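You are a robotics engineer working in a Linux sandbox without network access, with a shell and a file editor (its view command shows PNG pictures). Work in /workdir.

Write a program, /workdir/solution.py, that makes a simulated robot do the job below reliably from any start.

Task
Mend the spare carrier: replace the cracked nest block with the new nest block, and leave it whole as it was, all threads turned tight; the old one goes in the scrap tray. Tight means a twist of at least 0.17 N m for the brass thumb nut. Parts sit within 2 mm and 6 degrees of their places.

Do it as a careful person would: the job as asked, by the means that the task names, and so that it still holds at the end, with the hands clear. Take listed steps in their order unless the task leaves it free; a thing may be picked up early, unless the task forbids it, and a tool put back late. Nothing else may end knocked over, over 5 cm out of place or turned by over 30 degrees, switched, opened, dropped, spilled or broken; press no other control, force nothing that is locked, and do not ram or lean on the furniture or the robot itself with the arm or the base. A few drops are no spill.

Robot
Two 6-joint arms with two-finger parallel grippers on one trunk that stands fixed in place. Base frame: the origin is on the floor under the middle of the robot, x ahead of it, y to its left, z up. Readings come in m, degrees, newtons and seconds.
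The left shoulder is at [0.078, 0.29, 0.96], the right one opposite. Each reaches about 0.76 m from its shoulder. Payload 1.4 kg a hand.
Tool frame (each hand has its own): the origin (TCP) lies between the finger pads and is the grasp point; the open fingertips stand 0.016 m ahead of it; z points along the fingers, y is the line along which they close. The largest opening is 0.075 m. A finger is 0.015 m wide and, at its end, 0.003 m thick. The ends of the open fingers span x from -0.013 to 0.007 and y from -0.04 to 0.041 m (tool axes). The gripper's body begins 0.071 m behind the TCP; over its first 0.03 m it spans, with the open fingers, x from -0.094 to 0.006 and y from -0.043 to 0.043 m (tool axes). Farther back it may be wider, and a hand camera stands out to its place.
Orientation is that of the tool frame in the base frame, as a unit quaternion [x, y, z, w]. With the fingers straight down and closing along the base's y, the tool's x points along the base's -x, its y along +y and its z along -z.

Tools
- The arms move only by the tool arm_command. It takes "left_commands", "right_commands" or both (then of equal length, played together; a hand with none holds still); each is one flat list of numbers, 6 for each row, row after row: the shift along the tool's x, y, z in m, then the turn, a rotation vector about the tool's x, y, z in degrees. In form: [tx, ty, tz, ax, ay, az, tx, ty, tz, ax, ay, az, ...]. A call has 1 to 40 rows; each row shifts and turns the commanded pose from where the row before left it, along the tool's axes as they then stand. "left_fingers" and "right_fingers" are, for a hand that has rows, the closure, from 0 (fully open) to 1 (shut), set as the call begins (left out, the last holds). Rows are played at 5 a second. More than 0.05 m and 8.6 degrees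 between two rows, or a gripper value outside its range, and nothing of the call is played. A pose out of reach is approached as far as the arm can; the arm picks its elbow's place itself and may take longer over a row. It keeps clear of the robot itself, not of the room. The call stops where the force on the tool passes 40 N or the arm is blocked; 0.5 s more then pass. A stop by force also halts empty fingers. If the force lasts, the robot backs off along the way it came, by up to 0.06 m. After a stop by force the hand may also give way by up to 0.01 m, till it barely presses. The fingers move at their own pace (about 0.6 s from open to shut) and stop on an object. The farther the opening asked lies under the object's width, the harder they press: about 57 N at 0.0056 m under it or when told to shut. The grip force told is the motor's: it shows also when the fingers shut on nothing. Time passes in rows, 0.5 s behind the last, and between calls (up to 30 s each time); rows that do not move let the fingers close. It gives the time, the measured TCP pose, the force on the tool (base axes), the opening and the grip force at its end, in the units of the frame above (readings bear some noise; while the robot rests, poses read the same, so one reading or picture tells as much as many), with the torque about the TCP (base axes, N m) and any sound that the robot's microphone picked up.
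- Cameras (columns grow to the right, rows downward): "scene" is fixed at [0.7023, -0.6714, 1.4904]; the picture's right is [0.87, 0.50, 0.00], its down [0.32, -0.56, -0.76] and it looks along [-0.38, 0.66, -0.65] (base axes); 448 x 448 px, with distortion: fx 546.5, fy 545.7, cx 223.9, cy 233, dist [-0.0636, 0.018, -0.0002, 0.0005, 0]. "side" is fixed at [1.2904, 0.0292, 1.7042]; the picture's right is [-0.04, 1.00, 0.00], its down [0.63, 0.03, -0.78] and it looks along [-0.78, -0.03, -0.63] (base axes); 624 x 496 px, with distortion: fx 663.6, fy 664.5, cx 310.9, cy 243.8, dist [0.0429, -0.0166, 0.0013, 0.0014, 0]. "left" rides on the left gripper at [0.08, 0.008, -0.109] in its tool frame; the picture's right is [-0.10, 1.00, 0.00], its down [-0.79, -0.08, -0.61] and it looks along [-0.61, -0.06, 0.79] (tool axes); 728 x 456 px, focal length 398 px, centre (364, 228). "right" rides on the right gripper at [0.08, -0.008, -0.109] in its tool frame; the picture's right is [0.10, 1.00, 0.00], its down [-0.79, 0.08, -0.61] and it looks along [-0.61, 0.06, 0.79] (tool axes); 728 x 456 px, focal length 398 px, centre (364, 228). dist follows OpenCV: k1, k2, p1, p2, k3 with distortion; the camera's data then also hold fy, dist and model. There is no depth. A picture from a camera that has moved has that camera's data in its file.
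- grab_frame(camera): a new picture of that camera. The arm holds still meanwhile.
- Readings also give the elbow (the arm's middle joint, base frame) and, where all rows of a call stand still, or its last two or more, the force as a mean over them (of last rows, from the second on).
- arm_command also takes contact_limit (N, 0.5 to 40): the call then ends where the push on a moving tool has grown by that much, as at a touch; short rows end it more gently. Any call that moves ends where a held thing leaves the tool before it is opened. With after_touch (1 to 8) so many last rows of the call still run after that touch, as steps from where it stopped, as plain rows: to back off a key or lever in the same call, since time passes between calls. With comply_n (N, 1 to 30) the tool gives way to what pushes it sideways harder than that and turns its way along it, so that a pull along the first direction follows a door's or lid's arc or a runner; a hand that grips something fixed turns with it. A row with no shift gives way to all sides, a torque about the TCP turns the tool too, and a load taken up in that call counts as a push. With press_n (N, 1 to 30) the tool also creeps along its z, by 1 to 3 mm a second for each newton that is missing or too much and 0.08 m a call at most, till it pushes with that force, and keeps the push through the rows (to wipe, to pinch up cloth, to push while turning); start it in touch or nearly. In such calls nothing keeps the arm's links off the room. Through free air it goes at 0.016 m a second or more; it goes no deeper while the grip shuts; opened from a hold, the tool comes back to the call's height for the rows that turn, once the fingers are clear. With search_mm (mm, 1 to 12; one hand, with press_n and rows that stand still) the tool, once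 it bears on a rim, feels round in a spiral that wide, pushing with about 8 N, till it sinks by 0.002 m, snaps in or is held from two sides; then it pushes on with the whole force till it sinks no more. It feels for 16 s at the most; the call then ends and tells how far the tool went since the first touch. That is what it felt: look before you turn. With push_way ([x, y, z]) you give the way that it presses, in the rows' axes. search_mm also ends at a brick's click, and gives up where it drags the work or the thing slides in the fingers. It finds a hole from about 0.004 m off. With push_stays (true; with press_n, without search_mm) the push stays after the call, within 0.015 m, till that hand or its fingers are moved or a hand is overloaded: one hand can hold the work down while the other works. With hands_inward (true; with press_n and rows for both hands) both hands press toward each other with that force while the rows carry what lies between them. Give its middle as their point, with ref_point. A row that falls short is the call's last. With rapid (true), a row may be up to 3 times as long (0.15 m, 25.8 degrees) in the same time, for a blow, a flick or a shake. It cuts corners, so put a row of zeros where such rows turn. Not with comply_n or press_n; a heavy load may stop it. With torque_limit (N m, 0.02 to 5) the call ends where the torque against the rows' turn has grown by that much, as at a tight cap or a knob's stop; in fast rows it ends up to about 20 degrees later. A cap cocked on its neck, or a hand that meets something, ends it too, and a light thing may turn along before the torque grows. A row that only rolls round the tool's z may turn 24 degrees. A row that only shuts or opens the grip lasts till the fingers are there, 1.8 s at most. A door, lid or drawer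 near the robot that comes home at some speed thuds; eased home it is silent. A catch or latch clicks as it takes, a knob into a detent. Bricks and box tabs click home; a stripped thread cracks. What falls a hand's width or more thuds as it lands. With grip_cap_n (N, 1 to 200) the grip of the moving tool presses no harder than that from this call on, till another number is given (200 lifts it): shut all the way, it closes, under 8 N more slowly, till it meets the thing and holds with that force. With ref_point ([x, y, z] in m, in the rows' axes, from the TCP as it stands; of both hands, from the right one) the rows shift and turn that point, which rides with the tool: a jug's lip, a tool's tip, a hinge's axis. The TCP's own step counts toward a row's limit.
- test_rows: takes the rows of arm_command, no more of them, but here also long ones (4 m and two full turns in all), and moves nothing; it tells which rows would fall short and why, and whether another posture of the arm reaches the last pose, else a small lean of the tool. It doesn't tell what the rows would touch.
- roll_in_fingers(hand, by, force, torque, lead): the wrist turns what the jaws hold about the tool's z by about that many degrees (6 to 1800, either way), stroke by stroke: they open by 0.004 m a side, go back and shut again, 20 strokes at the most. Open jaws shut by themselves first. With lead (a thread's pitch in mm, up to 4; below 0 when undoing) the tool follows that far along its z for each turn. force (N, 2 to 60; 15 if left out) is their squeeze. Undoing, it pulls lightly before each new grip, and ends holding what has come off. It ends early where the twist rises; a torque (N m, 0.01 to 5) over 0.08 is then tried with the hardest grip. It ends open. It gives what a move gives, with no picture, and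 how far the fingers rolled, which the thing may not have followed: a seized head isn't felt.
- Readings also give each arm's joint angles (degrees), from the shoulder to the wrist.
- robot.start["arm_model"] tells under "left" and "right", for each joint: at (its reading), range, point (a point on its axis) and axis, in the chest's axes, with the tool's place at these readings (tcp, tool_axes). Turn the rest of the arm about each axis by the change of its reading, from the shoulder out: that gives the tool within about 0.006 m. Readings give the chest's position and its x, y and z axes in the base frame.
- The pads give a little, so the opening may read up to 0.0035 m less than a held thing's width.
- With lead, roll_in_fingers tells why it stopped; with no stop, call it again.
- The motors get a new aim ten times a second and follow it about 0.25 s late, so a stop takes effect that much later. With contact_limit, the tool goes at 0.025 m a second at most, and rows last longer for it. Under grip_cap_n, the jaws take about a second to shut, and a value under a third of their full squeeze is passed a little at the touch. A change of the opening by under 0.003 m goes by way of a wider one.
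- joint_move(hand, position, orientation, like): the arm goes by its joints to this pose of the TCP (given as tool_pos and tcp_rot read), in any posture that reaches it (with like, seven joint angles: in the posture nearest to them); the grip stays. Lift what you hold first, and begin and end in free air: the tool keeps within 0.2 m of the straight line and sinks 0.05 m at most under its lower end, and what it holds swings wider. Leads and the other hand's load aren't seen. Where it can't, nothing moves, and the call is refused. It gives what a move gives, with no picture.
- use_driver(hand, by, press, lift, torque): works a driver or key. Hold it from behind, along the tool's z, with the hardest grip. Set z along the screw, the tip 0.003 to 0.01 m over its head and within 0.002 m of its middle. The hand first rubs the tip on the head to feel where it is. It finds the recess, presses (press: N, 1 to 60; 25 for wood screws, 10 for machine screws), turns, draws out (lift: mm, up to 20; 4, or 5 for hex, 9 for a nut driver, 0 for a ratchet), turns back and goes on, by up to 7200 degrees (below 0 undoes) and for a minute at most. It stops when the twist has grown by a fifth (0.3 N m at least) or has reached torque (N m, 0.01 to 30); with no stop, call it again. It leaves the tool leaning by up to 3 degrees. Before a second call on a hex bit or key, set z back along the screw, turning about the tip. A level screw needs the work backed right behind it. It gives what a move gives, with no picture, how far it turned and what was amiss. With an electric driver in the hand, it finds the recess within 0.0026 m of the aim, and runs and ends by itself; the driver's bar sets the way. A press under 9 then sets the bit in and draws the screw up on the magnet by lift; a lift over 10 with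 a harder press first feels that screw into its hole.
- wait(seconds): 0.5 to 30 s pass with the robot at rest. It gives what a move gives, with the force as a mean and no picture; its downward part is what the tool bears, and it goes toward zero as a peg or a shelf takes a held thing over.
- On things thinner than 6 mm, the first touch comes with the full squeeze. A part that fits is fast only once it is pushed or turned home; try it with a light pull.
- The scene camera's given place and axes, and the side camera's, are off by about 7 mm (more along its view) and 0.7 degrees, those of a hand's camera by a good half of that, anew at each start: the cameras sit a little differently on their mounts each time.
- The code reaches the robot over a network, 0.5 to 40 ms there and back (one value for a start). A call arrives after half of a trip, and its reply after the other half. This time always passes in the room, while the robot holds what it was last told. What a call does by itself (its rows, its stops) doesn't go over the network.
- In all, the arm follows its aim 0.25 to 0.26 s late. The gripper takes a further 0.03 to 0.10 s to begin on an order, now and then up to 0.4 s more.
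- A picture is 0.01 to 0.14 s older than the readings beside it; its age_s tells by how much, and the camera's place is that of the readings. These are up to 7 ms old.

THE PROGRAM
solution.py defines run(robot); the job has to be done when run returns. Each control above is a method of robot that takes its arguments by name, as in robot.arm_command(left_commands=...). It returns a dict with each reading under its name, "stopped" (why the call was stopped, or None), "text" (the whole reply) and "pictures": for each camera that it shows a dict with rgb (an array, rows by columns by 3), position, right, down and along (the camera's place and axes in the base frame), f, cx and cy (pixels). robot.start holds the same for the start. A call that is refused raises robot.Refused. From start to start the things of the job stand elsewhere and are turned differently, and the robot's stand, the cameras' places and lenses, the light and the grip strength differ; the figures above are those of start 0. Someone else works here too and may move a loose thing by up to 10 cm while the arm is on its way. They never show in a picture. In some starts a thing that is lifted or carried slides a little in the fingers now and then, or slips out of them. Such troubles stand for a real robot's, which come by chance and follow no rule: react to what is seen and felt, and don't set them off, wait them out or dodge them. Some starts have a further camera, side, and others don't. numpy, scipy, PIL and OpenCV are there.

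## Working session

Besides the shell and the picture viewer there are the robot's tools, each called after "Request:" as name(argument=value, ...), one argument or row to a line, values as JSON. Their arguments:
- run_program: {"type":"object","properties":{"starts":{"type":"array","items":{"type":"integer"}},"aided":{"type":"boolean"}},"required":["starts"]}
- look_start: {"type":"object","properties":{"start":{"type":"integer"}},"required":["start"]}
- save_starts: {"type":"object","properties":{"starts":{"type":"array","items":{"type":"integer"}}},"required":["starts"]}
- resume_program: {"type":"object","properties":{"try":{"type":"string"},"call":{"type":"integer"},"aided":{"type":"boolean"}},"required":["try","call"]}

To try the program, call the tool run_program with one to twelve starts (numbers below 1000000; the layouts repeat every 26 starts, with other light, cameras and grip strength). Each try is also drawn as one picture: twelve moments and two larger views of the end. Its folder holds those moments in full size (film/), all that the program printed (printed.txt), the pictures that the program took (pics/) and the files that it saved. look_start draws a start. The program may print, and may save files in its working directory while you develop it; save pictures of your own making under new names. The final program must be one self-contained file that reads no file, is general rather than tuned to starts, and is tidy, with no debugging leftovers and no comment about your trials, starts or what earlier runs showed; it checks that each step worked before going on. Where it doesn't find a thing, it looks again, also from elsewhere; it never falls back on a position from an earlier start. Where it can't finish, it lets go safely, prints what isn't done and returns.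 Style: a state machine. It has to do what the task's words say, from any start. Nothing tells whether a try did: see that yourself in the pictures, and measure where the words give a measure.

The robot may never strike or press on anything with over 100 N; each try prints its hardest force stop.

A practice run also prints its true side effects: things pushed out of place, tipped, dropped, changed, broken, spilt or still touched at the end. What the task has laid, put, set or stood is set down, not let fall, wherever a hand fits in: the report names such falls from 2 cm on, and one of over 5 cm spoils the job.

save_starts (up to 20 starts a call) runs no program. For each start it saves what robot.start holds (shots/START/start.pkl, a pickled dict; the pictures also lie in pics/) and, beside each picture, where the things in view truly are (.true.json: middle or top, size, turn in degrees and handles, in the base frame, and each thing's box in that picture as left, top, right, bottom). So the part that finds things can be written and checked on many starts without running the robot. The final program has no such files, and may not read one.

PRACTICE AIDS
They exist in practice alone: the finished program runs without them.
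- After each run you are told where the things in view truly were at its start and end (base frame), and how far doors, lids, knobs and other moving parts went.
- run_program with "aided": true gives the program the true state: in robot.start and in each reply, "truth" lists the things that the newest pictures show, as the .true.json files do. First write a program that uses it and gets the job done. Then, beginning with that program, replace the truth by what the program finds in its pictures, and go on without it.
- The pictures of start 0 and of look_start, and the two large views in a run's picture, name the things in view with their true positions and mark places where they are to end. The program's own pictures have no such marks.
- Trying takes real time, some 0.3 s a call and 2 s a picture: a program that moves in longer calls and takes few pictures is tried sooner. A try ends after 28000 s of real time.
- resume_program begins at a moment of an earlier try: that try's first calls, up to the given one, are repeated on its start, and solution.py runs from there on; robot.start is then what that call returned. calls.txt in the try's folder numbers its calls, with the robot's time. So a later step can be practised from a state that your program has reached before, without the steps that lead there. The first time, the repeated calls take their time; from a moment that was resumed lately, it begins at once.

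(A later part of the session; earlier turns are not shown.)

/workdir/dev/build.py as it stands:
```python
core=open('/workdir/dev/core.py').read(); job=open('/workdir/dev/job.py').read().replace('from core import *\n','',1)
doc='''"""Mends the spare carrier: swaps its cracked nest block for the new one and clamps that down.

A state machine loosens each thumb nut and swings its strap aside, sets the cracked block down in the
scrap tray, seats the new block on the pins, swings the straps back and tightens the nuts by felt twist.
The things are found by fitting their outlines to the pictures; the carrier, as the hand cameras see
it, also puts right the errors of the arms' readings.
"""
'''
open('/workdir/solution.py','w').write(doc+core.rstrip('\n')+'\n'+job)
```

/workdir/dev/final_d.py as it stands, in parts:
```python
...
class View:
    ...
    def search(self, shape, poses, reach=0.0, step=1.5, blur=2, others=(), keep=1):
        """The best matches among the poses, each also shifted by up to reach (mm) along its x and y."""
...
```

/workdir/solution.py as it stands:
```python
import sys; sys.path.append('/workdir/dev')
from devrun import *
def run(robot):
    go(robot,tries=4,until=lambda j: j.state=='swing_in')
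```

Request:
run_program(
  starts=[9015,121,123,116,119,226,7025,125],
  aided=true,
)

```text
start 9015: the program ran to its end; ended at 441 s after 320 calls; force stops 0; side effects: none; picture: runs/046_start9015/film.png
truly, at the start (base frame, m): new nest block middle [0.371, 0.315, 0.819], turned 106.0 degrees; strap clamp middle [0.368, 0.112, 0.838], turned -90.0 degrees; strap clamp middle [0.368, 0.008, 0.838], turned -90.0 degrees; brass thumb nut middle [0.368, 0.112, 0.851], turned -90.0 degrees; brass thumb nut middle [0.368, 0.008, 0.851], turned -90.0 degrees; cracked nest block middle [0.368, 0.06, 0.836], turned -90.0 degrees; scrap tray top [0.368, -0.15, 0.804], turned -90.0 degrees; scrap tray middle [0.368, -0.15, 0.816], turned -90.0 degrees; start button middle [0.542, -0.125, 0.853], slid to -0.0 (shut 0.0, open 0.003); spare carrier middle [0.368, 0.06, 0.828], turned -90.0 degrees; spare part tray middle [0.38, 0.3, 0.804], turned -64.0 degrees; curing box cord middle [0.671, -0.202, 0.823]; timer dial middle [0.544, -0.03, 0.859], turned to -60.0 degrees (shut -60.0, open 60.0); curing box middle [0.615, -0.075, 0.828], turned -90.0 degrees; curing box plug middle [0.71, -0.215, 0.856], turned -90.0 degrees; emergency stop button middle [0.56, 0.278, 0.881], slid to 0.0 (shut 0.0, open 0.007)
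truly, at the end (base frame, m): new nest block middle [0.367, 0.06, 0.836], turned 90.0 degrees; strap clamp middle [0.367, 0.113, 0.828], turned -1.0 degrees; strap clamp middle [0.366, 0.008, 0.828], turned -180.0 degrees; brass thumb nut middle [0.366, 0.112, 0.856], turned 47.0 degrees; brass thumb nut middle [0.367, 0.008, 0.856], turned 15.0 degrees; cracked nest block middle [0.367, -0.151, 0.818], turned -90.0 degrees; scrap tray top [0.368, -0.15, 0.804], turned -90.0 degrees; spare carrier middle [0.367, 0.06, 0.828], turned -90.0 degrees; timer dial middle [0.544, -0.03, 0.859], turned to -60.0 degrees (shut -60.0, open 60.0); scrap tray middle [0.368, -0.15, 0.816], turned -90.0 degrees; red reject box middle [0.584, 0.075, 0.817], turned -93.0 degrees; spare part tray middle [0.38, 0.3, 0.804], turned -64.0 degrees; start button middle [0.542, -0.125, 0.853], slid to -0.0 (shut 0.0, open 0.003); green pass box middle [0.58, 0.175, 0.817], turned -88.0 degrees; emergency stop button middle [0.56, 0.278, 0.881], slid to 0.0 (shut 0.0, open 0.007); curing box middle [0.615, -0.075, 0.828], turned -90.0 degrees
truly, parts that move: start button slides from 0 (shut) to 3 (open) mm: -0 at the start, -0 to -0 on the way, -0 at the end; timer dial turns from -60 (shut) to 60 (open) degrees: -60 at the start, -60 to -60 on the way, -60 at the end; emergency stop button slides from 0 (shut) to 7 (open) mm: 0 at the start, 0 to 0 on the way, 0 at the end; curing box lid turns from 0 (shut) to 105 (open) degrees: -0 at the start, -0 to -0 on the way, -0 at the end; test button slides from 0 (shut) to 3 (open) mm: -0 at the start, -0 to -0 on the way, -0 at the end; return button slides from 0 (shut) to 3 (open) mm: -0 at the start, -0 to -0 on the way, -0 at the end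; store button slides from 0 (shut) to 3 (open) mm: -0 at the start, -0 to -0 on the way, -0 at the end; feed button slides from 0 (shut) to 3 (open) mm: -0 at the start, -0 to -0 on the way, -0 at the end

start 121: the program ran to its end; ended at 443 s after 323 calls; force stops 0; side effects: none; picture: runs/046_start121/film.png
truly, at the start (base frame, m): new nest block middle [0.456, 0.277, 0.819], turned 24.0 degrees; strap clamp middle [0.418, 0.112, 0.838], turned -90.0 degrees; strap clamp middle [0.418, 0.008, 0.838], turned -90.0 degrees; brass thumb nut middle [0.418, 0.112, 0.851], turned -90.0 degrees; brass thumb nut middle [0.418, 0.008, 0.851], turned -90.0 degrees; cracked nest block middle [0.418, 0.06, 0.836], turned -90.0 degrees; scrap tray top [0.418, -0.15, 0.804], turned -90.0 degrees; spare part tray middle [0.475, 0.276, 0.804], turned -73.0 degrees; scrap tray middle [0.418, -0.15, 0.816], turned -90.0 degrees; spare carrier middle [0.418, 0.06, 0.828], turned -90.0 degrees; emergency stop button middle [0.61, 0.278, 0.881], slid to 0.0 (shut 0.0, open 0.007); feed button middle [0.594, 0.345, 0.855], slid to -0.0 (shut 0.0, open 0.003); return button middle [0.594, 0.398, 0.855], slid to -0.0 (shut 0.0, open 0.003); green pass box middle [0.63, 0.175, 0.817], turned -88.0 degrees; timer dial middle [0.594, -0.03, 0.859], turned to -60.0 degrees (shut -60.0, open 60.0); start button middle [0.592, -0.125, 0.853], slid to -0.0 (shut 0.0, open 0.003)
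truly, at the end (base frame, m): new nest block middle [0.417, 0.06, 0.836], turned 90.0 degrees; strap clamp middle [0.416, 0.112, 0.828], turned -1.0 degrees; strap clamp middle [0.416, 0.007, 0.828], turned -179.0 degrees; brass thumb nut middle [0.417, 0.112, 0.856], turned 7.0 degrees; brass thumb nut middle [0.417, 0.008, 0.856], turned 13.0 degrees; cracked nest block middle [0.413, -0.15, 0.818], turned -90.0 degrees; scrap tray top [0.418, -0.15, 0.804], turned -90.0 degrees; spare carrier middle [0.417, 0.06, 0.828], turned -90.0 degrees; timer dial middle [0.594, -0.03, 0.859], turned to -60.0 degrees (shut -60.0, open 60.0); scrap tray middle [0.418, -0.15, 0.816], turned -90.0 degrees; spare part tray middle [0.475, 0.276, 0.804], turned -73.0 degrees; red reject box middle [0.634, 0.075, 0.817], turned -93.0 degrees; start button middle [0.592, -0.125, 0.853], slid to -0.0 (shut 0.0, open 0.003); green pass box middle [0.63, 0.175, 0.817], turned -88.0 degrees; emergency stop button middle [0.61, 0.278, 0.881], slid to 0.0 (shut 0.0, open 0.007); curing box middle [0.665, -0.075, 0.828], turned -90.0 degrees
truly, parts that move: emergency stop button slides from 0 (shut) to 7 (open) mm: 0 at the start, 0 to 0 on the way, 0 at the end; feed button slides from 0 (shut) to 3 (open) mm: -0 at the start, -0 to -0 on the way, -0 at the end; return button slides from 0 (shut) to 3 (open) mm: -0 at the start, -0 to -0 on the way, -0 at the end; timer dial turns from -60 (shut) to 60 (open) degrees: -60 at the start, -60 to -60 on the way, -60 at the end; start button slides from 0 (shut) to 3 (open) mm: -0 at the start, -0 to -0 on the way, -0 at the end; test button slides from 0 (shut) to 3 (open) mm: -0 at the start, -0 to -0 on the way, -0 at the end; store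 button slides from 0 (shut) to 3 (open) mm: -0 at the start, -0 to -0 on the way, -0 at the end; trim dial turns from -90 (shut) to 90 (open) degrees: 0 at the start, 0 to 0 on the way, 0 at the end
swing_out: the fingers are 0 mm apart, not on the strap
let_go: the left arm stopped short: stopped in row 1 (left hand): the held thing left the tool; the commanded pose is now the measured one

start 123: the program ran to its end; ended at 425 s after 313 calls; force stops 0; side effects: none; picture: runs/046_start123/film.png
truly, at the start (base frame, m): new nest block middle [0.371, 0.315, 0.819], turned 106.0 degrees; strap clamp middle [0.368, 0.112, 0.838], turned -90.0 degrees; strap clamp middle [0.368, 0.008, 0.838], turned -90.0 degrees; brass thumb nut middle [0.368, 0.112, 0.851], turned -90.0 degrees; brass thumb nut middle [0.368, 0.008, 0.851], turned -90.0 degrees; cracked nest block middle [0.368, 0.06, 0.836], turned -90.0 degrees; scrap tray top [0.368, -0.15, 0.804], turned -90.0 degrees; scrap tray middle [0.368, -0.15, 0.816], turned -90.0 degrees; start button middle [0.542, -0.125, 0.853], slid to -0.0 (shut 0.0, open 0.003); spare part tray middle [0.38, 0.3, 0.804], turned -64.0 degrees; spare carrier middle [0.368, 0.06, 0.828], turned -90.0 degrees; emergency stop button middle [0.56, 0.278, 0.881], slid to 0.0 (shut 0.0, open 0.007); curing box cord middle [0.671, -0.202, 0.823]; feed button middle [0.544, 0.345, 0.855], slid to -0.0 (shut 0.0, open 0.003); timer dial middle [0.544, -0.03, 0.859], turned to -60.0 degrees (shut -60.0, open 60.0); curing box middle [0.615, -0.075, 0.828], turned -90.0 degrees
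truly, at the end (base frame, m): new nest block middle [0.365, 0.062, 0.836], turned 91.0 degrees; strap clamp middle [0.364, 0.114, 0.828], turned 0.0 degrees; strap clamp middle [0.365, 0.009, 0.828], turned -179.0 degrees; brass thumb nut middle [0.363, 0.114, 0.856], turned 46.0 degrees; brass thumb nut middle [0.365, 0.01, 0.856], turned 5.0 degrees; cracked nest block middle [0.361, -0.157, 0.818], turned -89.0 degrees; scrap tray top [0.368, -0.15, 0.804], turned -90.0 degrees; spare carrier middle [0.364, 0.062, 0.828], turned -89.0 degrees; timer dial middle [0.544, -0.03, 0.859], turned to -60.0 degrees (shut -60.0, open 60.0); scrap tray middle [0.368, -0.15, 0.816], turned -90.0 degrees; red reject box middle [0.584, 0.075, 0.817], turned -93.0 degrees; spare part tray middle [0.38, 0.3, 0.804], turned -64.0 degrees; start button middle [0.542, -0.125, 0.853], slid to -0.0 (shut 0.0, open 0.003); green pass box middle [0.58, 0.175, 0.817], turned -88.0 degrees; emergency stop button middle [0.56, 0.278, 0.881], slid to 0.0 (shut 0.0, open 0.007); curing box middle [0.615, -0.075, 0.828], turned -90.0 degrees
truly, parts that move: start button slides from 0 (shut) to 3 (open) mm: -0 at the start, -0 to -0 on the way, -0 at the end; emergency stop button slides from 0 (shut) to 7 (open) mm: 0 at the start, 0 to 0 on the way, 0 at the end; feed button slides from 0 (shut) to 3 (open) mm: -0 at the start, -0 to -0 on the way, -0 at the end; timer dial turns from -60 (shut) to 60 (open) degrees: -60 at the start, -60 to -60 on the way, -60 at the end; curing box lid turns from 0 (shut) to 105 (open) degrees: -0 at the start, -0 to -0 on the way, -0 at the end; test button slides from 0 (shut) to 3 (open) mm: -0 at the start, -0 to -0 on the way, -0 at the end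; return button slides from 0 (shut) to 3 (open) mm: -0 at the start, -0 to -0 on the way, -0 at the end; store button slides from 0 (shut) to 3 (open) mm: -0 at the start, -0 to -0 on the way, -0 at the end

start 116: the program ran to its end; ended at 416 s after 311 calls; force stops 0; side effects: none; picture: runs/046_start116/film.png
truly, at the start (base frame, m): new nest block middle [0.39, 0.258, 0.819], turned -68.0 degrees; strap clamp middle [0.418, 0.062, 0.838], turned -90.0 degrees; strap clamp middle [0.418, -0.042, 0.838], turned -90.0 degrees; brass thumb nut middle [0.418, 0.062, 0.851], turned -90.0 degrees; brass thumb nut middle [0.418, -0.042, 0.851], turned -90.0 degrees; cracked nest block middle [0.418, 0.01, 0.836], turned -90.0 degrees; scrap tray top [0.418, -0.2, 0.804], turned -90.0 degrees; spare part tray middle [0.393, 0.239, 0.804], turned -104.0 degrees; spare carrier middle [0.418, 0.01, 0.828], turned -90.0 degrees; scrap tray middle [0.418, -0.2, 0.816], turned -90.0 degrees; emergency stop button middle [0.61, 0.228, 0.881], slid to 0.0 (shut 0.0, open 0.007); feed button middle [0.594, 0.295, 0.855], slid to -0.0 (shut 0.0, open 0.003); timer dial middle [0.594, -0.08, 0.859], turned to -60.0 degrees (shut -60.0, open 60.0); start button middle [0.592, -0.175, 0.853], slid to -0.0 (shut 0.0, open 0.003); green pass box middle [0.63, 0.125, 0.817], turned -88.0 degrees; return button middle [0.594, 0.348, 0.855], slid to -0.0 (shut 0.0, open 0.003)
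truly, at the end (base frame, m): new nest block middle [0.416, 0.009, 0.836], turned -90.0 degrees; strap clamp middle [0.416, 0.063, 0.828], turned -1.0 degrees; strap clamp middle [0.415, -0.041, 0.828], turned -179.0 degrees; brass thumb nut middle [0.416, 0.062, 0.856], turned 24.0 degrees; brass thumb nut middle [0.416, -0.042, 0.856], turned -6.0 degrees; cracked nest block middle [0.411, -0.202, 0.818], turned -90.0 degrees; scrap tray top [0.418, -0.2, 0.804], turned -90.0 degrees; spare carrier middle [0.416, 0.01, 0.828], turned -90.0 degrees; timer dial middle [0.594, -0.08, 0.859], turned to -60.0 degrees (shut -60.0, open 60.0); scrap tray middle [0.418, -0.2, 0.816], turned -90.0 degrees; spare part tray middle [0.393, 0.239, 0.804], turned -104.0 degrees; red reject box middle [0.634, 0.025, 0.817], turned -93.0 degrees; start button middle [0.592, -0.175, 0.853], slid to -0.0 (shut 0.0, open 0.003); green pass box middle [0.63, 0.125, 0.817], turned -88.0 degrees; emergency stop button middle [0.61, 0.228, 0.881], slid to 0.0 (shut 0.0, open 0.007); curing box middle [0.665, -0.125, 0.828], turned -90.0 degrees
truly, parts that move: emergency stop button slides from 0 (shut) to 7 (open) mm: 0 at the start, 0 to 0 on the way, 0 at the end; feed button slides from 0 (shut) to 3 (open) mm: -0 at the start, -0 to -0 on the way, -0 at the end; timer dial turns from -60 (shut) to 60 (open) degrees: -60 at the start, -60 to -60 on the way, -60 at the end; start button slides from 0 (shut) to 3 (open) mm: -0 at the start, -0 to -0 on the way, -0 at the end; return button slides from 0 (shut) to 3 (open) mm: -0 at the start, -0 to -0 on the way, -0 at the end; store button slides from 0 (shut) to 3 (open) mm: -0 at the start, -0 to -0 on the way, -0 at the end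; test button slides from 0 (shut) to 3 (open) mm: -0 at the start, -0 to -0 on the way, -0 at the end; nest switch turns from 0 (shut) to 90 (open) degrees: 0 at the start, 0 to 0 on the way, 0 at the end

start 119: the program ran to its end; ended at 479 s after 363 calls; force stops 0; side effects: none; picture: runs/046_start119/film.png
truly, at the start (base frame, m): new nest block middle [0.518, 0.165, 0.819], turned -109.0 degrees; strap clamp middle [0.468, 0.012, 0.838], turned -90.0 degrees; strap clamp middle [0.468, -0.092, 0.838], turned -90.0 degrees; brass thumb nut middle [0.468, 0.012, 0.851], turned -90.0 degrees; brass thumb nut middle [0.468, -0.092, 0.851], turned -90.0 degrees; cracked nest block middle [0.468, -0.04, 0.836], turned -90.0 degrees; scrap tray top [0.468, -0.25, 0.804], turned -90.0 degrees; scrap tray middle [0.468, -0.25, 0.816], turned -90.0 degrees; spare carrier middle [0.468, -0.04, 0.828], turned -90.0 degrees; spare part tray middle [0.514, 0.166, 0.804], turned -109.0 degrees; timer dial middle [0.644, -0.13, 0.859], turned to -60.0 degrees (shut -60.0, open 60.0); start button middle [0.642, -0.225, 0.853], slid to -0.0 (shut 0.0, open 0.003); emergency stop button middle [0.66, 0.178, 0.881], slid to 0.0 (shut 0.0, open 0.007)
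truly, at the end (base frame, m): new nest block middle [0.467, -0.04, 0.836], turned -90.0 degrees; strap clamp middle [0.467, 0.011, 0.828], turned -2.0 degrees; strap clamp middle [0.466, -0.093, 0.828], turned -179.0 degrees; brass thumb nut middle [0.467, 0.012, 0.856], turned 6.0 degrees; brass thumb nut middle [0.467, -0.092, 0.856], turned 7.0 degrees; cracked nest block middle [0.466, -0.25, 0.818], turned -90.0 degrees; scrap tray top [0.468, -0.25, 0.804], turned -90.0 degrees; spare carrier middle [0.467, -0.04, 0.828], turned -90.0 degrees; timer dial middle [0.644, -0.13, 0.859], turned to -60.0 degrees (shut -60.0, open 60.0); scrap tray middle [0.468, -0.25, 0.816], turned -90.0 degrees; spare part tray middle [0.514, 0.166, 0.804], turned -109.0 degrees; red reject box middle [0.684, -0.025, 0.817], turned -93.0 degrees; start button middle [0.642, -0.225, 0.853], slid to -0.0 (shut 0.0, open 0.003); green pass box middle [0.68, 0.075, 0.817], turned -88.0 degrees; emergency stop button middle [0.66, 0.178, 0.881], slid to 0.0 (shut 0.0, open 0.007); curing box middle [0.715, -0.175, 0.828], turned -90.0 degrees
truly, parts that move: timer dial turns from -60 (shut) to 60 (open) degrees: -60 at the start, -60 to -60 on the way, -60 at the end; start button slides from 0 (shut) to 3 (open) mm: -0 at the start, -0 to -0 on the way, -0 at the end; emergency stop button slides from 0 (shut) to 7 (open) mm: 0 at the start, 0 to 0 on the way, 0 at the end; trim dial turns from -90 (shut) to 90 (open) degrees: 0 at the start, 0 to 0 on the way, 0 at the end; feed button slides from 0 (shut) to 3 (open) mm: -0 at the start, -0 to -0 on the way, -0 at the end; return button slides from 0 (shut) to 3 (open) mm: -0 at the start, -0 to -0 on the way, -0 at the end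; curing box lid turns from 0 (shut) to 105 (open) degrees: -0 at the start, -0 to -0 on the way, -0 at the end; nest switch turns from 0 (shut) to 90 (open) degrees: 0 at the start, 0 to 0 on the way, 0 at the end

start 226: the program ran to its end; ended at 422 s after 312 calls; force stops 0; side effects: none; picture: runs/046_start226/film.png
truly, at the start (base frame, m): new nest block middle [0.464, 0.21, 0.819], turned -10.0 degrees; strap clamp middle [0.418, 0.012, 0.838], turned -90.0 degrees; strap clamp middle [0.418, -0.092, 0.838], turned -90.0 degrees; brass thumb nut middle [0.418, 0.012, 0.851], turned -90.0 degrees; brass thumb nut middle [0.418, -0.092, 0.851], turned -90.0 degrees; cracked nest block middle [0.418, -0.04, 0.836], turned -90.0 degrees; scrap tray top [0.418, -0.25, 0.804], turned -90.0 degrees; scrap tray middle [0.418, -0.25, 0.816], turned -90.0 degrees; spare carrier middle [0.418, -0.04, 0.828], turned -90.0 degrees; spare part tray middle [0.474, 0.177, 0.804], turned -99.0 degrees; timer dial middle [0.594, -0.13, 0.859], turned to -60.0 degrees (shut -60.0, open 60.0); start button middle [0.592, -0.225, 0.853], slid to -0.0 (shut 0.0, open 0.003); emergency stop button middle [0.61, 0.178, 0.881], slid to 0.0 (shut 0.0, open 0.007); feed button middle [0.594, 0.245, 0.855], slid to -0.0 (shut 0.0, open 0.003); curing box middle [0.665, -0.175, 0.828], turned -90.0 degrees; return button middle [0.594, 0.298, 0.855], slid to -0.0 (shut 0.0, open 0.003)
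truly, at the end (base frame, m): new nest block middle [0.416, -0.04, 0.836], turned -91.0 degrees; strap clamp middle [0.416, 0.012, 0.828], turned -2.0 degrees; strap clamp middle [0.415, -0.093, 0.828], turned -179.0 degrees; brass thumb nut middle [0.417, 0.011, 0.856], turned 0.0 degrees; brass thumb nut middle [0.416, -0.093, 0.856], turned -26.0 degrees; cracked nest block middle [0.41, -0.251, 0.818], turned -91.0 degrees; scrap tray top [0.418, -0.25, 0.804], turned -90.0 degrees; spare carrier middle [0.416, -0.041, 0.828], turned -91.0 degrees; timer dial middle [0.594, -0.13, 0.859], turned to -60.0 degrees (shut -60.0, open 60.0); scrap tray middle [0.418, -0.25, 0.816], turned -90.0 degrees; spare part tray middle [0.474, 0.177, 0.804], turned -99.0 degrees; red reject box middle [0.634, -0.025, 0.817], turned -93.0 degrees; start button middle [0.592, -0.225, 0.853], slid to -0.0 (shut 0.0, open 0.003); green pass box middle [0.63, 0.075, 0.817], turned -88.0 degrees; emergency stop button middle [0.61, 0.178, 0.881], slid to 0.0 (shut 0.0, open 0.007); curing box middle [0.665, -0.175, 0.828], turned -90.0 degrees
truly, parts that move: timer dial turns from -60 (shut) to 60 (open) degrees: -60 at the start, -60 to -60 on the way, -60 at the end; start button slides from 0 (shut) to 3 (open) mm: -0 at the start, -0 to -0 on the way, -0 at the end; emergency stop button slides from 0 (shut) to 7 (open) mm: 0 at the start, 0 to 0 on the way, 0 at the end; feed button slides from 0 (shut) to 3 (open) mm: -0 at the start, -0 to -0 on the way, -0 at the end; return button slides from 0 (shut) to 3 (open) mm: -0 at the start, -0 to -0 on the way, -0 at the end; trim dial turns from -90 (shut) to 90 (open) degrees: 0 at the start, 0 to 0 on the way, 0 at the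 end; curing box lid turns from 0 (shut) to 105 (open) degrees: -0 at the start, -0 to -0 on the way, -0 at the end; nest switch turns from 0 (shut) to 90 (open) degrees: 0 at the start, 0 to 0 on the way, 0 at the end

start 7025: the program ran to its end; ended at 446 s after 350 calls; force stops 0; side effects: none; picture: runs/046_start7025/film.png
truly, at the start (base frame, m): new nest block middle [0.512, 0.151, 0.814], turned 78.0 degrees; strap clamp middle [0.418, -0.038, 0.838], turned -90.0 degrees; strap clamp middle [0.418, -0.142, 0.838], turned -90.0 degrees; brass thumb nut middle [0.418, -0.038, 0.851], turned -90.0 degrees; brass thumb nut middle [0.418, -0.142, 0.851], turned -90.0 degrees; cracked nest block middle [0.418, -0.09, 0.836], turned -90.0 degrees; scrap tray top [0.418, -0.3, 0.804], turned -90.0 degrees; scrap tray middle [0.418, -0.3, 0.816], turned -90.0 degrees; spare carrier middle [0.418, -0.09, 0.828], turned -90.0 degrees; spare part tray middle [0.418, 0.115, 0.804], turned -90.0 degrees; timer dial middle [0.594, -0.18, 0.859], turned to -60.0 degrees (shut -60.0, open 60.0); start button middle [0.592, -0.275, 0.853], slid to -0.0 (shut 0.0, open 0.003); return button middle [0.594, 0.248, 0.855], slid to -0.0 (shut 0.0, open 0.003); test button middle [0.592, 0.345, 0.843], slid to -0.0 (shut 0.0, open 0.003); store button middle [0.592, 0.378, 0.843], slid to -0.0 (shut 0.0, open 0.003); feed button middle [0.594, 0.195, 0.855], slid to -0.0 (shut 0.0, open 0.003)
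truly, at the end (base frame, m): new nest block middle [0.416, -0.091, 0.836], turned 89.0 degrees; strap clamp middle [0.416, -0.039, 0.828], turned -2.0 degrees; strap clamp middle [0.415, -0.142, 0.828], turned -179.0 degrees; brass thumb nut middle [0.416, -0.039, 0.856], turned 18.0 degrees; brass thumb nut middle [0.415, -0.143, 0.856], turned -31.0 degrees; cracked nest block middle [0.411, -0.3, 0.818], turned -91.0 degrees; scrap tray top [0.418, -0.3, 0.804], turned -90.0 degrees; spare carrier middle [0.415, -0.091, 0.828], turned -91.0 degrees; timer dial middle [0.594, -0.18, 0.859], turned to -60.0 degrees (shut -60.0, open 60.0); scrap tray middle [0.418, -0.3, 0.816], turned -90.0 degrees; spare part tray middle [0.418, 0.115, 0.804], turned -90.0 degrees; red reject box middle [0.634, -0.075, 0.817], turned -93.0 degrees; start button middle [0.592, -0.275, 0.853], slid to -0.0 (shut 0.0, open 0.003); green pass box middle [0.63, 0.025, 0.817], turned -88.0 degrees; emergency stop button middle [0.61, 0.128, 0.881], slid to 0.0 (shut 0.0, open 0.007); curing box middle [0.665, -0.225, 0.828], turned -90.0 degrees
truly, parts that move: timer dial turns from -60 (shut) to 60 (open) degrees: -60 at the start, -60 to -60 on the way, -60 at the end; start button slides from 0 (shut) to 3 (open) mm: -0 at the start, -0 to -0 on the way, -0 at the end; return button slides from 0 (shut) to 3 (open) mm: -0 at the start, -0 to -0 on the way, -0 at the end; test button slides from 0 (shut) to 3 (open) mm: -0 at the start, -0 to -0 on the way, -0 at the end; store button slides from 0 (shut) to 3 (open) mm: -0 at the start, -0 to -0 on the way, -0 at the end; feed button slides from 0 (shut) to 3 (open) mm: -0 at the start, -0 to -0 on the way, -0 at the end; curing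 box lid turns from 0 (shut) to 105 (open) degrees: -0 at the start, -0 to -0 on the way, -0 at the end; emergency stop button slides from 0 (shut) to 7 (open) mm: 0 at the start, 0 to 0 on the way, 0 at the end

start 125: the program ran to its end; ended at 447 s after 332 calls; force stops 0; side effects: none; picture: runs/046_start125/film.png
truly, at the start (base frame, m): new nest block middle [0.516, 0.358, 0.819], turned -76.0 degrees; strap clamp middle [0.468, 0.162, 0.838], turned -90.0 degrees; strap clamp middle [0.468, 0.058, 0.838], turned -90.0 degrees; brass thumb nut middle [0.468, 0.162, 0.851], turned -90.0 degrees; brass thumb nut middle [0.468, 0.058, 0.851], turned -90.0 degrees; cracked nest block middle [0.468, 0.11, 0.836], turned -90.0 degrees; scrap tray top [0.468, -0.1, 0.804], turned -90.0 degrees; spare carrier middle [0.468, 0.11, 0.828], turned -90.0 degrees; scrap tray middle [0.468, -0.1, 0.816], turned -90.0 degrees; spare part tray middle [0.512, 0.357, 0.804], turned -76.0 degrees; start button middle [0.642, -0.075, 0.853], slid to -0.0 (shut 0.0, open 0.003); timer dial middle [0.644, 0.02, 0.859], turned to -60.0 degrees (shut -60.0, open 60.0); emergency stop button middle [0.66, 0.328, 0.881], slid to 0.0 (shut 0.0, open 0.007)
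truly, at the end (base frame, m): new nest block middle [0.468, 0.11, 0.836], turned -90.0 degrees; strap clamp middle [0.466, 0.162, 0.828], turned -2.0 degrees; strap clamp middle [0.467, 0.057, 0.828], turned -179.0 degrees; brass thumb nut middle [0.467, 0.162, 0.856], turned 13.0 degrees; brass thumb nut middle [0.467, 0.058, 0.856], turned 14.0 degrees; cracked nest block middle [0.462, -0.086, 0.818], turned -135.0 degrees; scrap tray top [0.468, -0.1, 0.804], turned -90.0 degrees; spare carrier middle [0.467, 0.11, 0.828], turned -90.0 degrees; timer dial middle [0.644, 0.02, 0.859], turned to -60.0 degrees (shut -60.0, open 60.0); scrap tray middle [0.468, -0.1, 0.816], turned -90.0 degrees; red reject box middle [0.684, 0.125, 0.817], turned -93.0 degrees; start button middle [0.642, -0.075, 0.853], slid to -0.0 (shut 0.0, open 0.003); spare part tray middle [0.512, 0.357, 0.804], turned -76.0 degrees; green pass box middle [0.68, 0.225, 0.817], turned -88.0 degrees; emergency stop button middle [0.66, 0.328, 0.881], slid to 0.0 (shut 0.0, open 0.007); curing box middle [0.715, -0.025, 0.828], turned -90.0 degrees
truly, parts that move: start button slides from 0 (shut) to 3 (open) mm: -0 at the start, -0 to -0 on the way, -0 at the end; timer dial turns from -60 (shut) to 60 (open) degrees: -60 at the start, -60 to -60 on the way, -60 at the end; emergency stop button slides from 0 (shut) to 7 (open) mm: 0 at the start, 0 to 0 on the way, 0 at the end; return button slides from 0 (shut) to 3 (open) mm: -0 at the start, -0 to -0 on the way, -0 at the end; feed button slides from 0 (shut) to 3 (open) mm: -0 at the start, -0 to -0 on the way, -0 at the end; test button slides from 0 (shut) to 3 (open) mm: -0 at the start, -0 to -0 on the way, -0 at the end; store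 button slides from 0 (shut) to 3 (open) mm: -0 at the start, -0 to -0 on the way, -0 at the end; curing box lid turns from 0 (shut) to 105 (open) degrees: -0 at the start, -0 to -0 on the way, -0 at the end
```

```bash
cd /workdir && python3 dev/build.py; cat > dev/feet.py <<'E'
import re,sys,glob,numpy as np
for f in sorted(glob.glob(sys.argv[1]+'/log.txt')):
    print(f[5:-8]); out=[]
    for l in open(f):
        if l.startswith('== ') and l.split()[1] in('pick','scrap','seat','hand_over','swing_in'):
            if out: print('     ',*out); out=[]
            if l.split()[1] in('scrap','seat','hand_over'): out=[l.split()[1]]
        m=re.search(r'\[(\d+)\] held rel \[(.*?)\] in hand \[(.*?)\].*FOOT (.*)',l)
        if m and out:
            r=np.array(m.group(2).split(),float); v=np.array(m.group(3).split(),float)
            t=re.search(r'\[([\d.]+),',m.group(4))
            out.append(f"y{r[1]:.0f}:{r[2]+22:.0f}/{(float(t.group(1))-0.8)*1e3 if t else 0:.0f}(h{v[2]:.0f})")
        if l.startswith('!!'): out.append(l.strip()[:90])
    if out: print('     ',*out)
E
python3 dev/feet.py 'runs/046_*'
```

```text
046_start116
      scrap y-1:38/37(h31) y-1:38/37(h31) y-35:44/45(h31) y-68:44/45(h31) y-101:44/46(h31) y-127:43/45(h31) y-153:43/46(h31) y-179:44/47(h31) y-205:46/49(h31)
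      seat y218:38/39(h27) y189:38/39(h27) y158:36/37(h27) y126:37/38(h27) y95:37/38(h27) y63:37/38(h27) y32:36/36(h27) y0:37/37(h27) y0:38/37(h27) y1:39/39(h27) y-0:32/31(h27) y-1:22/22(h27)
046_start119
      scrap y-1:37/36(h28) y-1:37/36(h28) y-35:44/43(h28) y-67:43/43(h28) y-100:44/44(h28) y-126:43/43(h28) y-152:44/44(h28) y-176:42/43(h28) y-202:44/44(h28)
      seat y185:37/38(h27) y165:35/36(h27) y145:36/37(h27) y126:36/37(h27) y93:38/38(h27) y62:37/37(h27) y30:36/36(h27) y1:37/36(h27) y-1:39/38(h27) y-1:38/37(h27) y0:32/31(h27) y0:22/22(h27)
046_start121
      !! swing_out: the fingers are 0 mm apart, not on the strap !! let_go: the left arm stopped short: stopped in row 1 (left hand): the held thing left t
      scrap y0:34/33(h27) y1:36/35(h27) y-34:43/43(h27) y-67:42/43(h27) y-100:43/44(h27) y-132:43/45(h27) y-162:43/45(h27) y-191:44/46(h27) y-221:44/46(h27)
      seat y193:37/39(h29) y171:38/40(h29) y148:37/39(h29) y126:37/39(h29) y94:36/37(h29) y63:36/37(h29) y32:37/38(h29) y1:36/37(h29) y1:38/39(h29) y1:38/37(h29) y0:32/32(h28) y0:22/22(h29)
046_start123
      scrap y-2:38/37(h30) y-2:37/36(h30) y-34:45/44(h30) y-67:44/45(h30) y-100:44/45(h30) y-128:44/46(h30) y-155:45/47(h30) y-183:45/47(h30) y-211:45/48(h30)
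      seat y229:39/40(h28) y203:40/41(h28) y177:39/40(h28) y151:39/40(h28) y125:38/40(h28) y95:36/38(h28) y64:36/37(h28) y33:36/37(h28) y1:36/37(h28) y-0:39/39(h28) y1:38/38(h28) y0:33/32(h28) y-1:22/22(h28)
046_start125
      scrap y0:37/36(h28) y1:38/37(h28) y-33:42/40(h28) y-65:42/41(h28) y-99:43/41(h28) y-131:43/41(h28) y-159:41/39(h28) y-187:40/37(h28)
      seat y225:37/36(h29) y200:37/37(h29) y175:36/37(h28) y149:37/37(h28) y126:37/37(h28) y95:38/38(h28) y62:36/36(h28) y31:37/37(h28) y1:38/37(h28) y2:37/36(h28) y1:38/37(h28) y1:32/32(h28) y0:22/22(h28)
046_start226
      scrap y-2:37/37(h29) y-3:36/36(h29) y-35:44/45(h29) y-68:45/46(h29) y-100:44/46(h29) y-129:45/47(h29) y-158:43/46(h29) y-188:43/47(h29) y-217:44/48(h29)
      seat y225:36/37(h28) y198:38/40(h28) y173:37/38(h28) y150:38/39(h28) y124:40/40(h28) y94:36/37(h28) y62:37/38(h28) y32:37/37(h28) y2:35/34(h30) y1:36/36(h30) y-0:38/37(h30) y1:32/31(h30) y-0:21/22(h30)
046_start7025
      scrap y-1:36/35(h28) y-2:37/36(h28) y-34:43/43(h28) y-67:44/45(h28) y-100:44/45(h28) y-130:44/45(h28) y-158:46/48(h28) y-189:45/47(h28) y-218:44/47(h28)
      seat y221:36/38(h29) y202:36/38(h29) y182:38/39(h29) y162:36/37(h29) y145:37/39(h29) y126:37/38(h29) y93:38/39(h29) y62:38/39(h29) y32:38/39(h29) y-0:37/38(h29) y-2:40/40(h29) y-0:39/39(h29) y1:32/32(h29) y1:31/30(h29) y-0:32/32(h29) y0:21/22(h29)
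046_start9015
      scrap y1:37/35(h36) y3:37/35(h36) y-33:43/41(h36) y-65:44/43(h36) y-100:44/44(h36) y-127:43/44(h36) y-154:43/45(h36) y-182:43/45(h36) y-209:44/46(h36)
      seat y222:38/40(h28) y190:37/40(h28) y158:37/39(h28) y126:37/39(h28) y94:35/38(h28) y62:36/38(h28) y30:36/38(h28) y-0:37/38(h28) y-1:38/39(h28) y-0:38/38(h28) y-0:32/31(h28) y-0:39/38(h28) y-1:34/34(h28) y-0:22/22(h28)
```

```bash
cd /workdir && python3 dev/build.py && cp solution.py dev/final_e.py && diff dev/final_d.py solution.py; python3 -m pyflakes solution.py 2>/dev/null; python3 -c "import ast;ast.parse(open('solution.py').read())"; head -30 solution.py
```

```text
923c923,924
< OVER_TRAY = 39.0    # mm over the scrap tray's floor at which a block passes above its rim
---
> OVER_TRAY = 41.0    # mm over the scrap tray's floor at which a block passes above its rim
> LEG = 36.0          # mm that a block is carried between two looks at how it sits in the fingers
1174c1175
<             self.carry(*self.route(self.place_in_tray() @ at(-short, 0, OVER_TRAY)))
---
>             self.convey(self.place_in_tray() @ at(-short, 0, OVER_TRAY))
1176d1176
<             self.measure_in_hand(view)
1199c1199
<         self.carry(*self.route(lifted(spot, CARRY)))
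---
>         self.convey(lifted(spot, CARRY))
1209c1209
<         self.carry(*self.route(self.carrier @ at(LANE, 0, CARRY)))
---
>         self.convey(self.carrier @ at(LANE, 0, CARRY))
1557c1557
<                 self.carry(*self.route(self.carrier @ at(LANE, 0, CARRY)))
---
>                 self.convey(self.carrier @ at(LANE, 0, CARRY))
1645c1645,1662
<         return [above, entry, leave, goal]
---
>         return [above, entry, levelled(entry, max(entry[2, 3], goal[2, 3])), leave, goal]
> 
>     def convey(self, goal):
>         """Carries the block to a goal by short legs, and lifts it again where it has sunk or slid in the fingers."""
>         arm = self.arm
>         last = arm.pose @ self.in_hand
>         for corner in self.route(goal):
>             whole = gap(last, corner)
>             length = np.linalg.norm(whole[:2]) / MM
>             legs = int(length / LEG) + 1
>             for stop in [nudged(last, whole * (leg + 1) / legs) for leg in range(legs)]:
>                 self.carry(stop)
>                 if length > 5:
>                     self.measure_in_hand(arm.look())
>                 miss = offset(arm.pose @ self.in_hand, stop)
>                 if miss[2] - 0.4 * np.abs(miss[3:5]).max() < -3:
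>                     arm.settle(stop @ inv(self.in_hand), 4, 2, 3)
>             last = corner
"""Mends the spare carrier: swaps its cracked nest block for the new one and clamps that down.

A state machine loosens each thumb nut and swings its strap aside, sets the cracked block down in the
scrap tray, seats the new block on the pins, swings the straps back and tightens the nuts by felt twist.
The things are found by fitting their outlines to the pictures; the carrier, as the hand cameras see
it, also puts right the errors of the arms' readings.
"""
from collections import Counter
from types import SimpleNamespace

import cv2
import numpy as np
from scipy.spatial.transform import Rotation

MM = 0.001
TABLE = 0.800
PLATE = TABLE + 0.022
inv = np.linalg.inv


class Trouble(Exception):
    """A step has not worked; the message says what was seen or felt."""


def first(found):
    return next((item for item in found if item is not None), None)


# ---------------------------------------------------------------- poses
```

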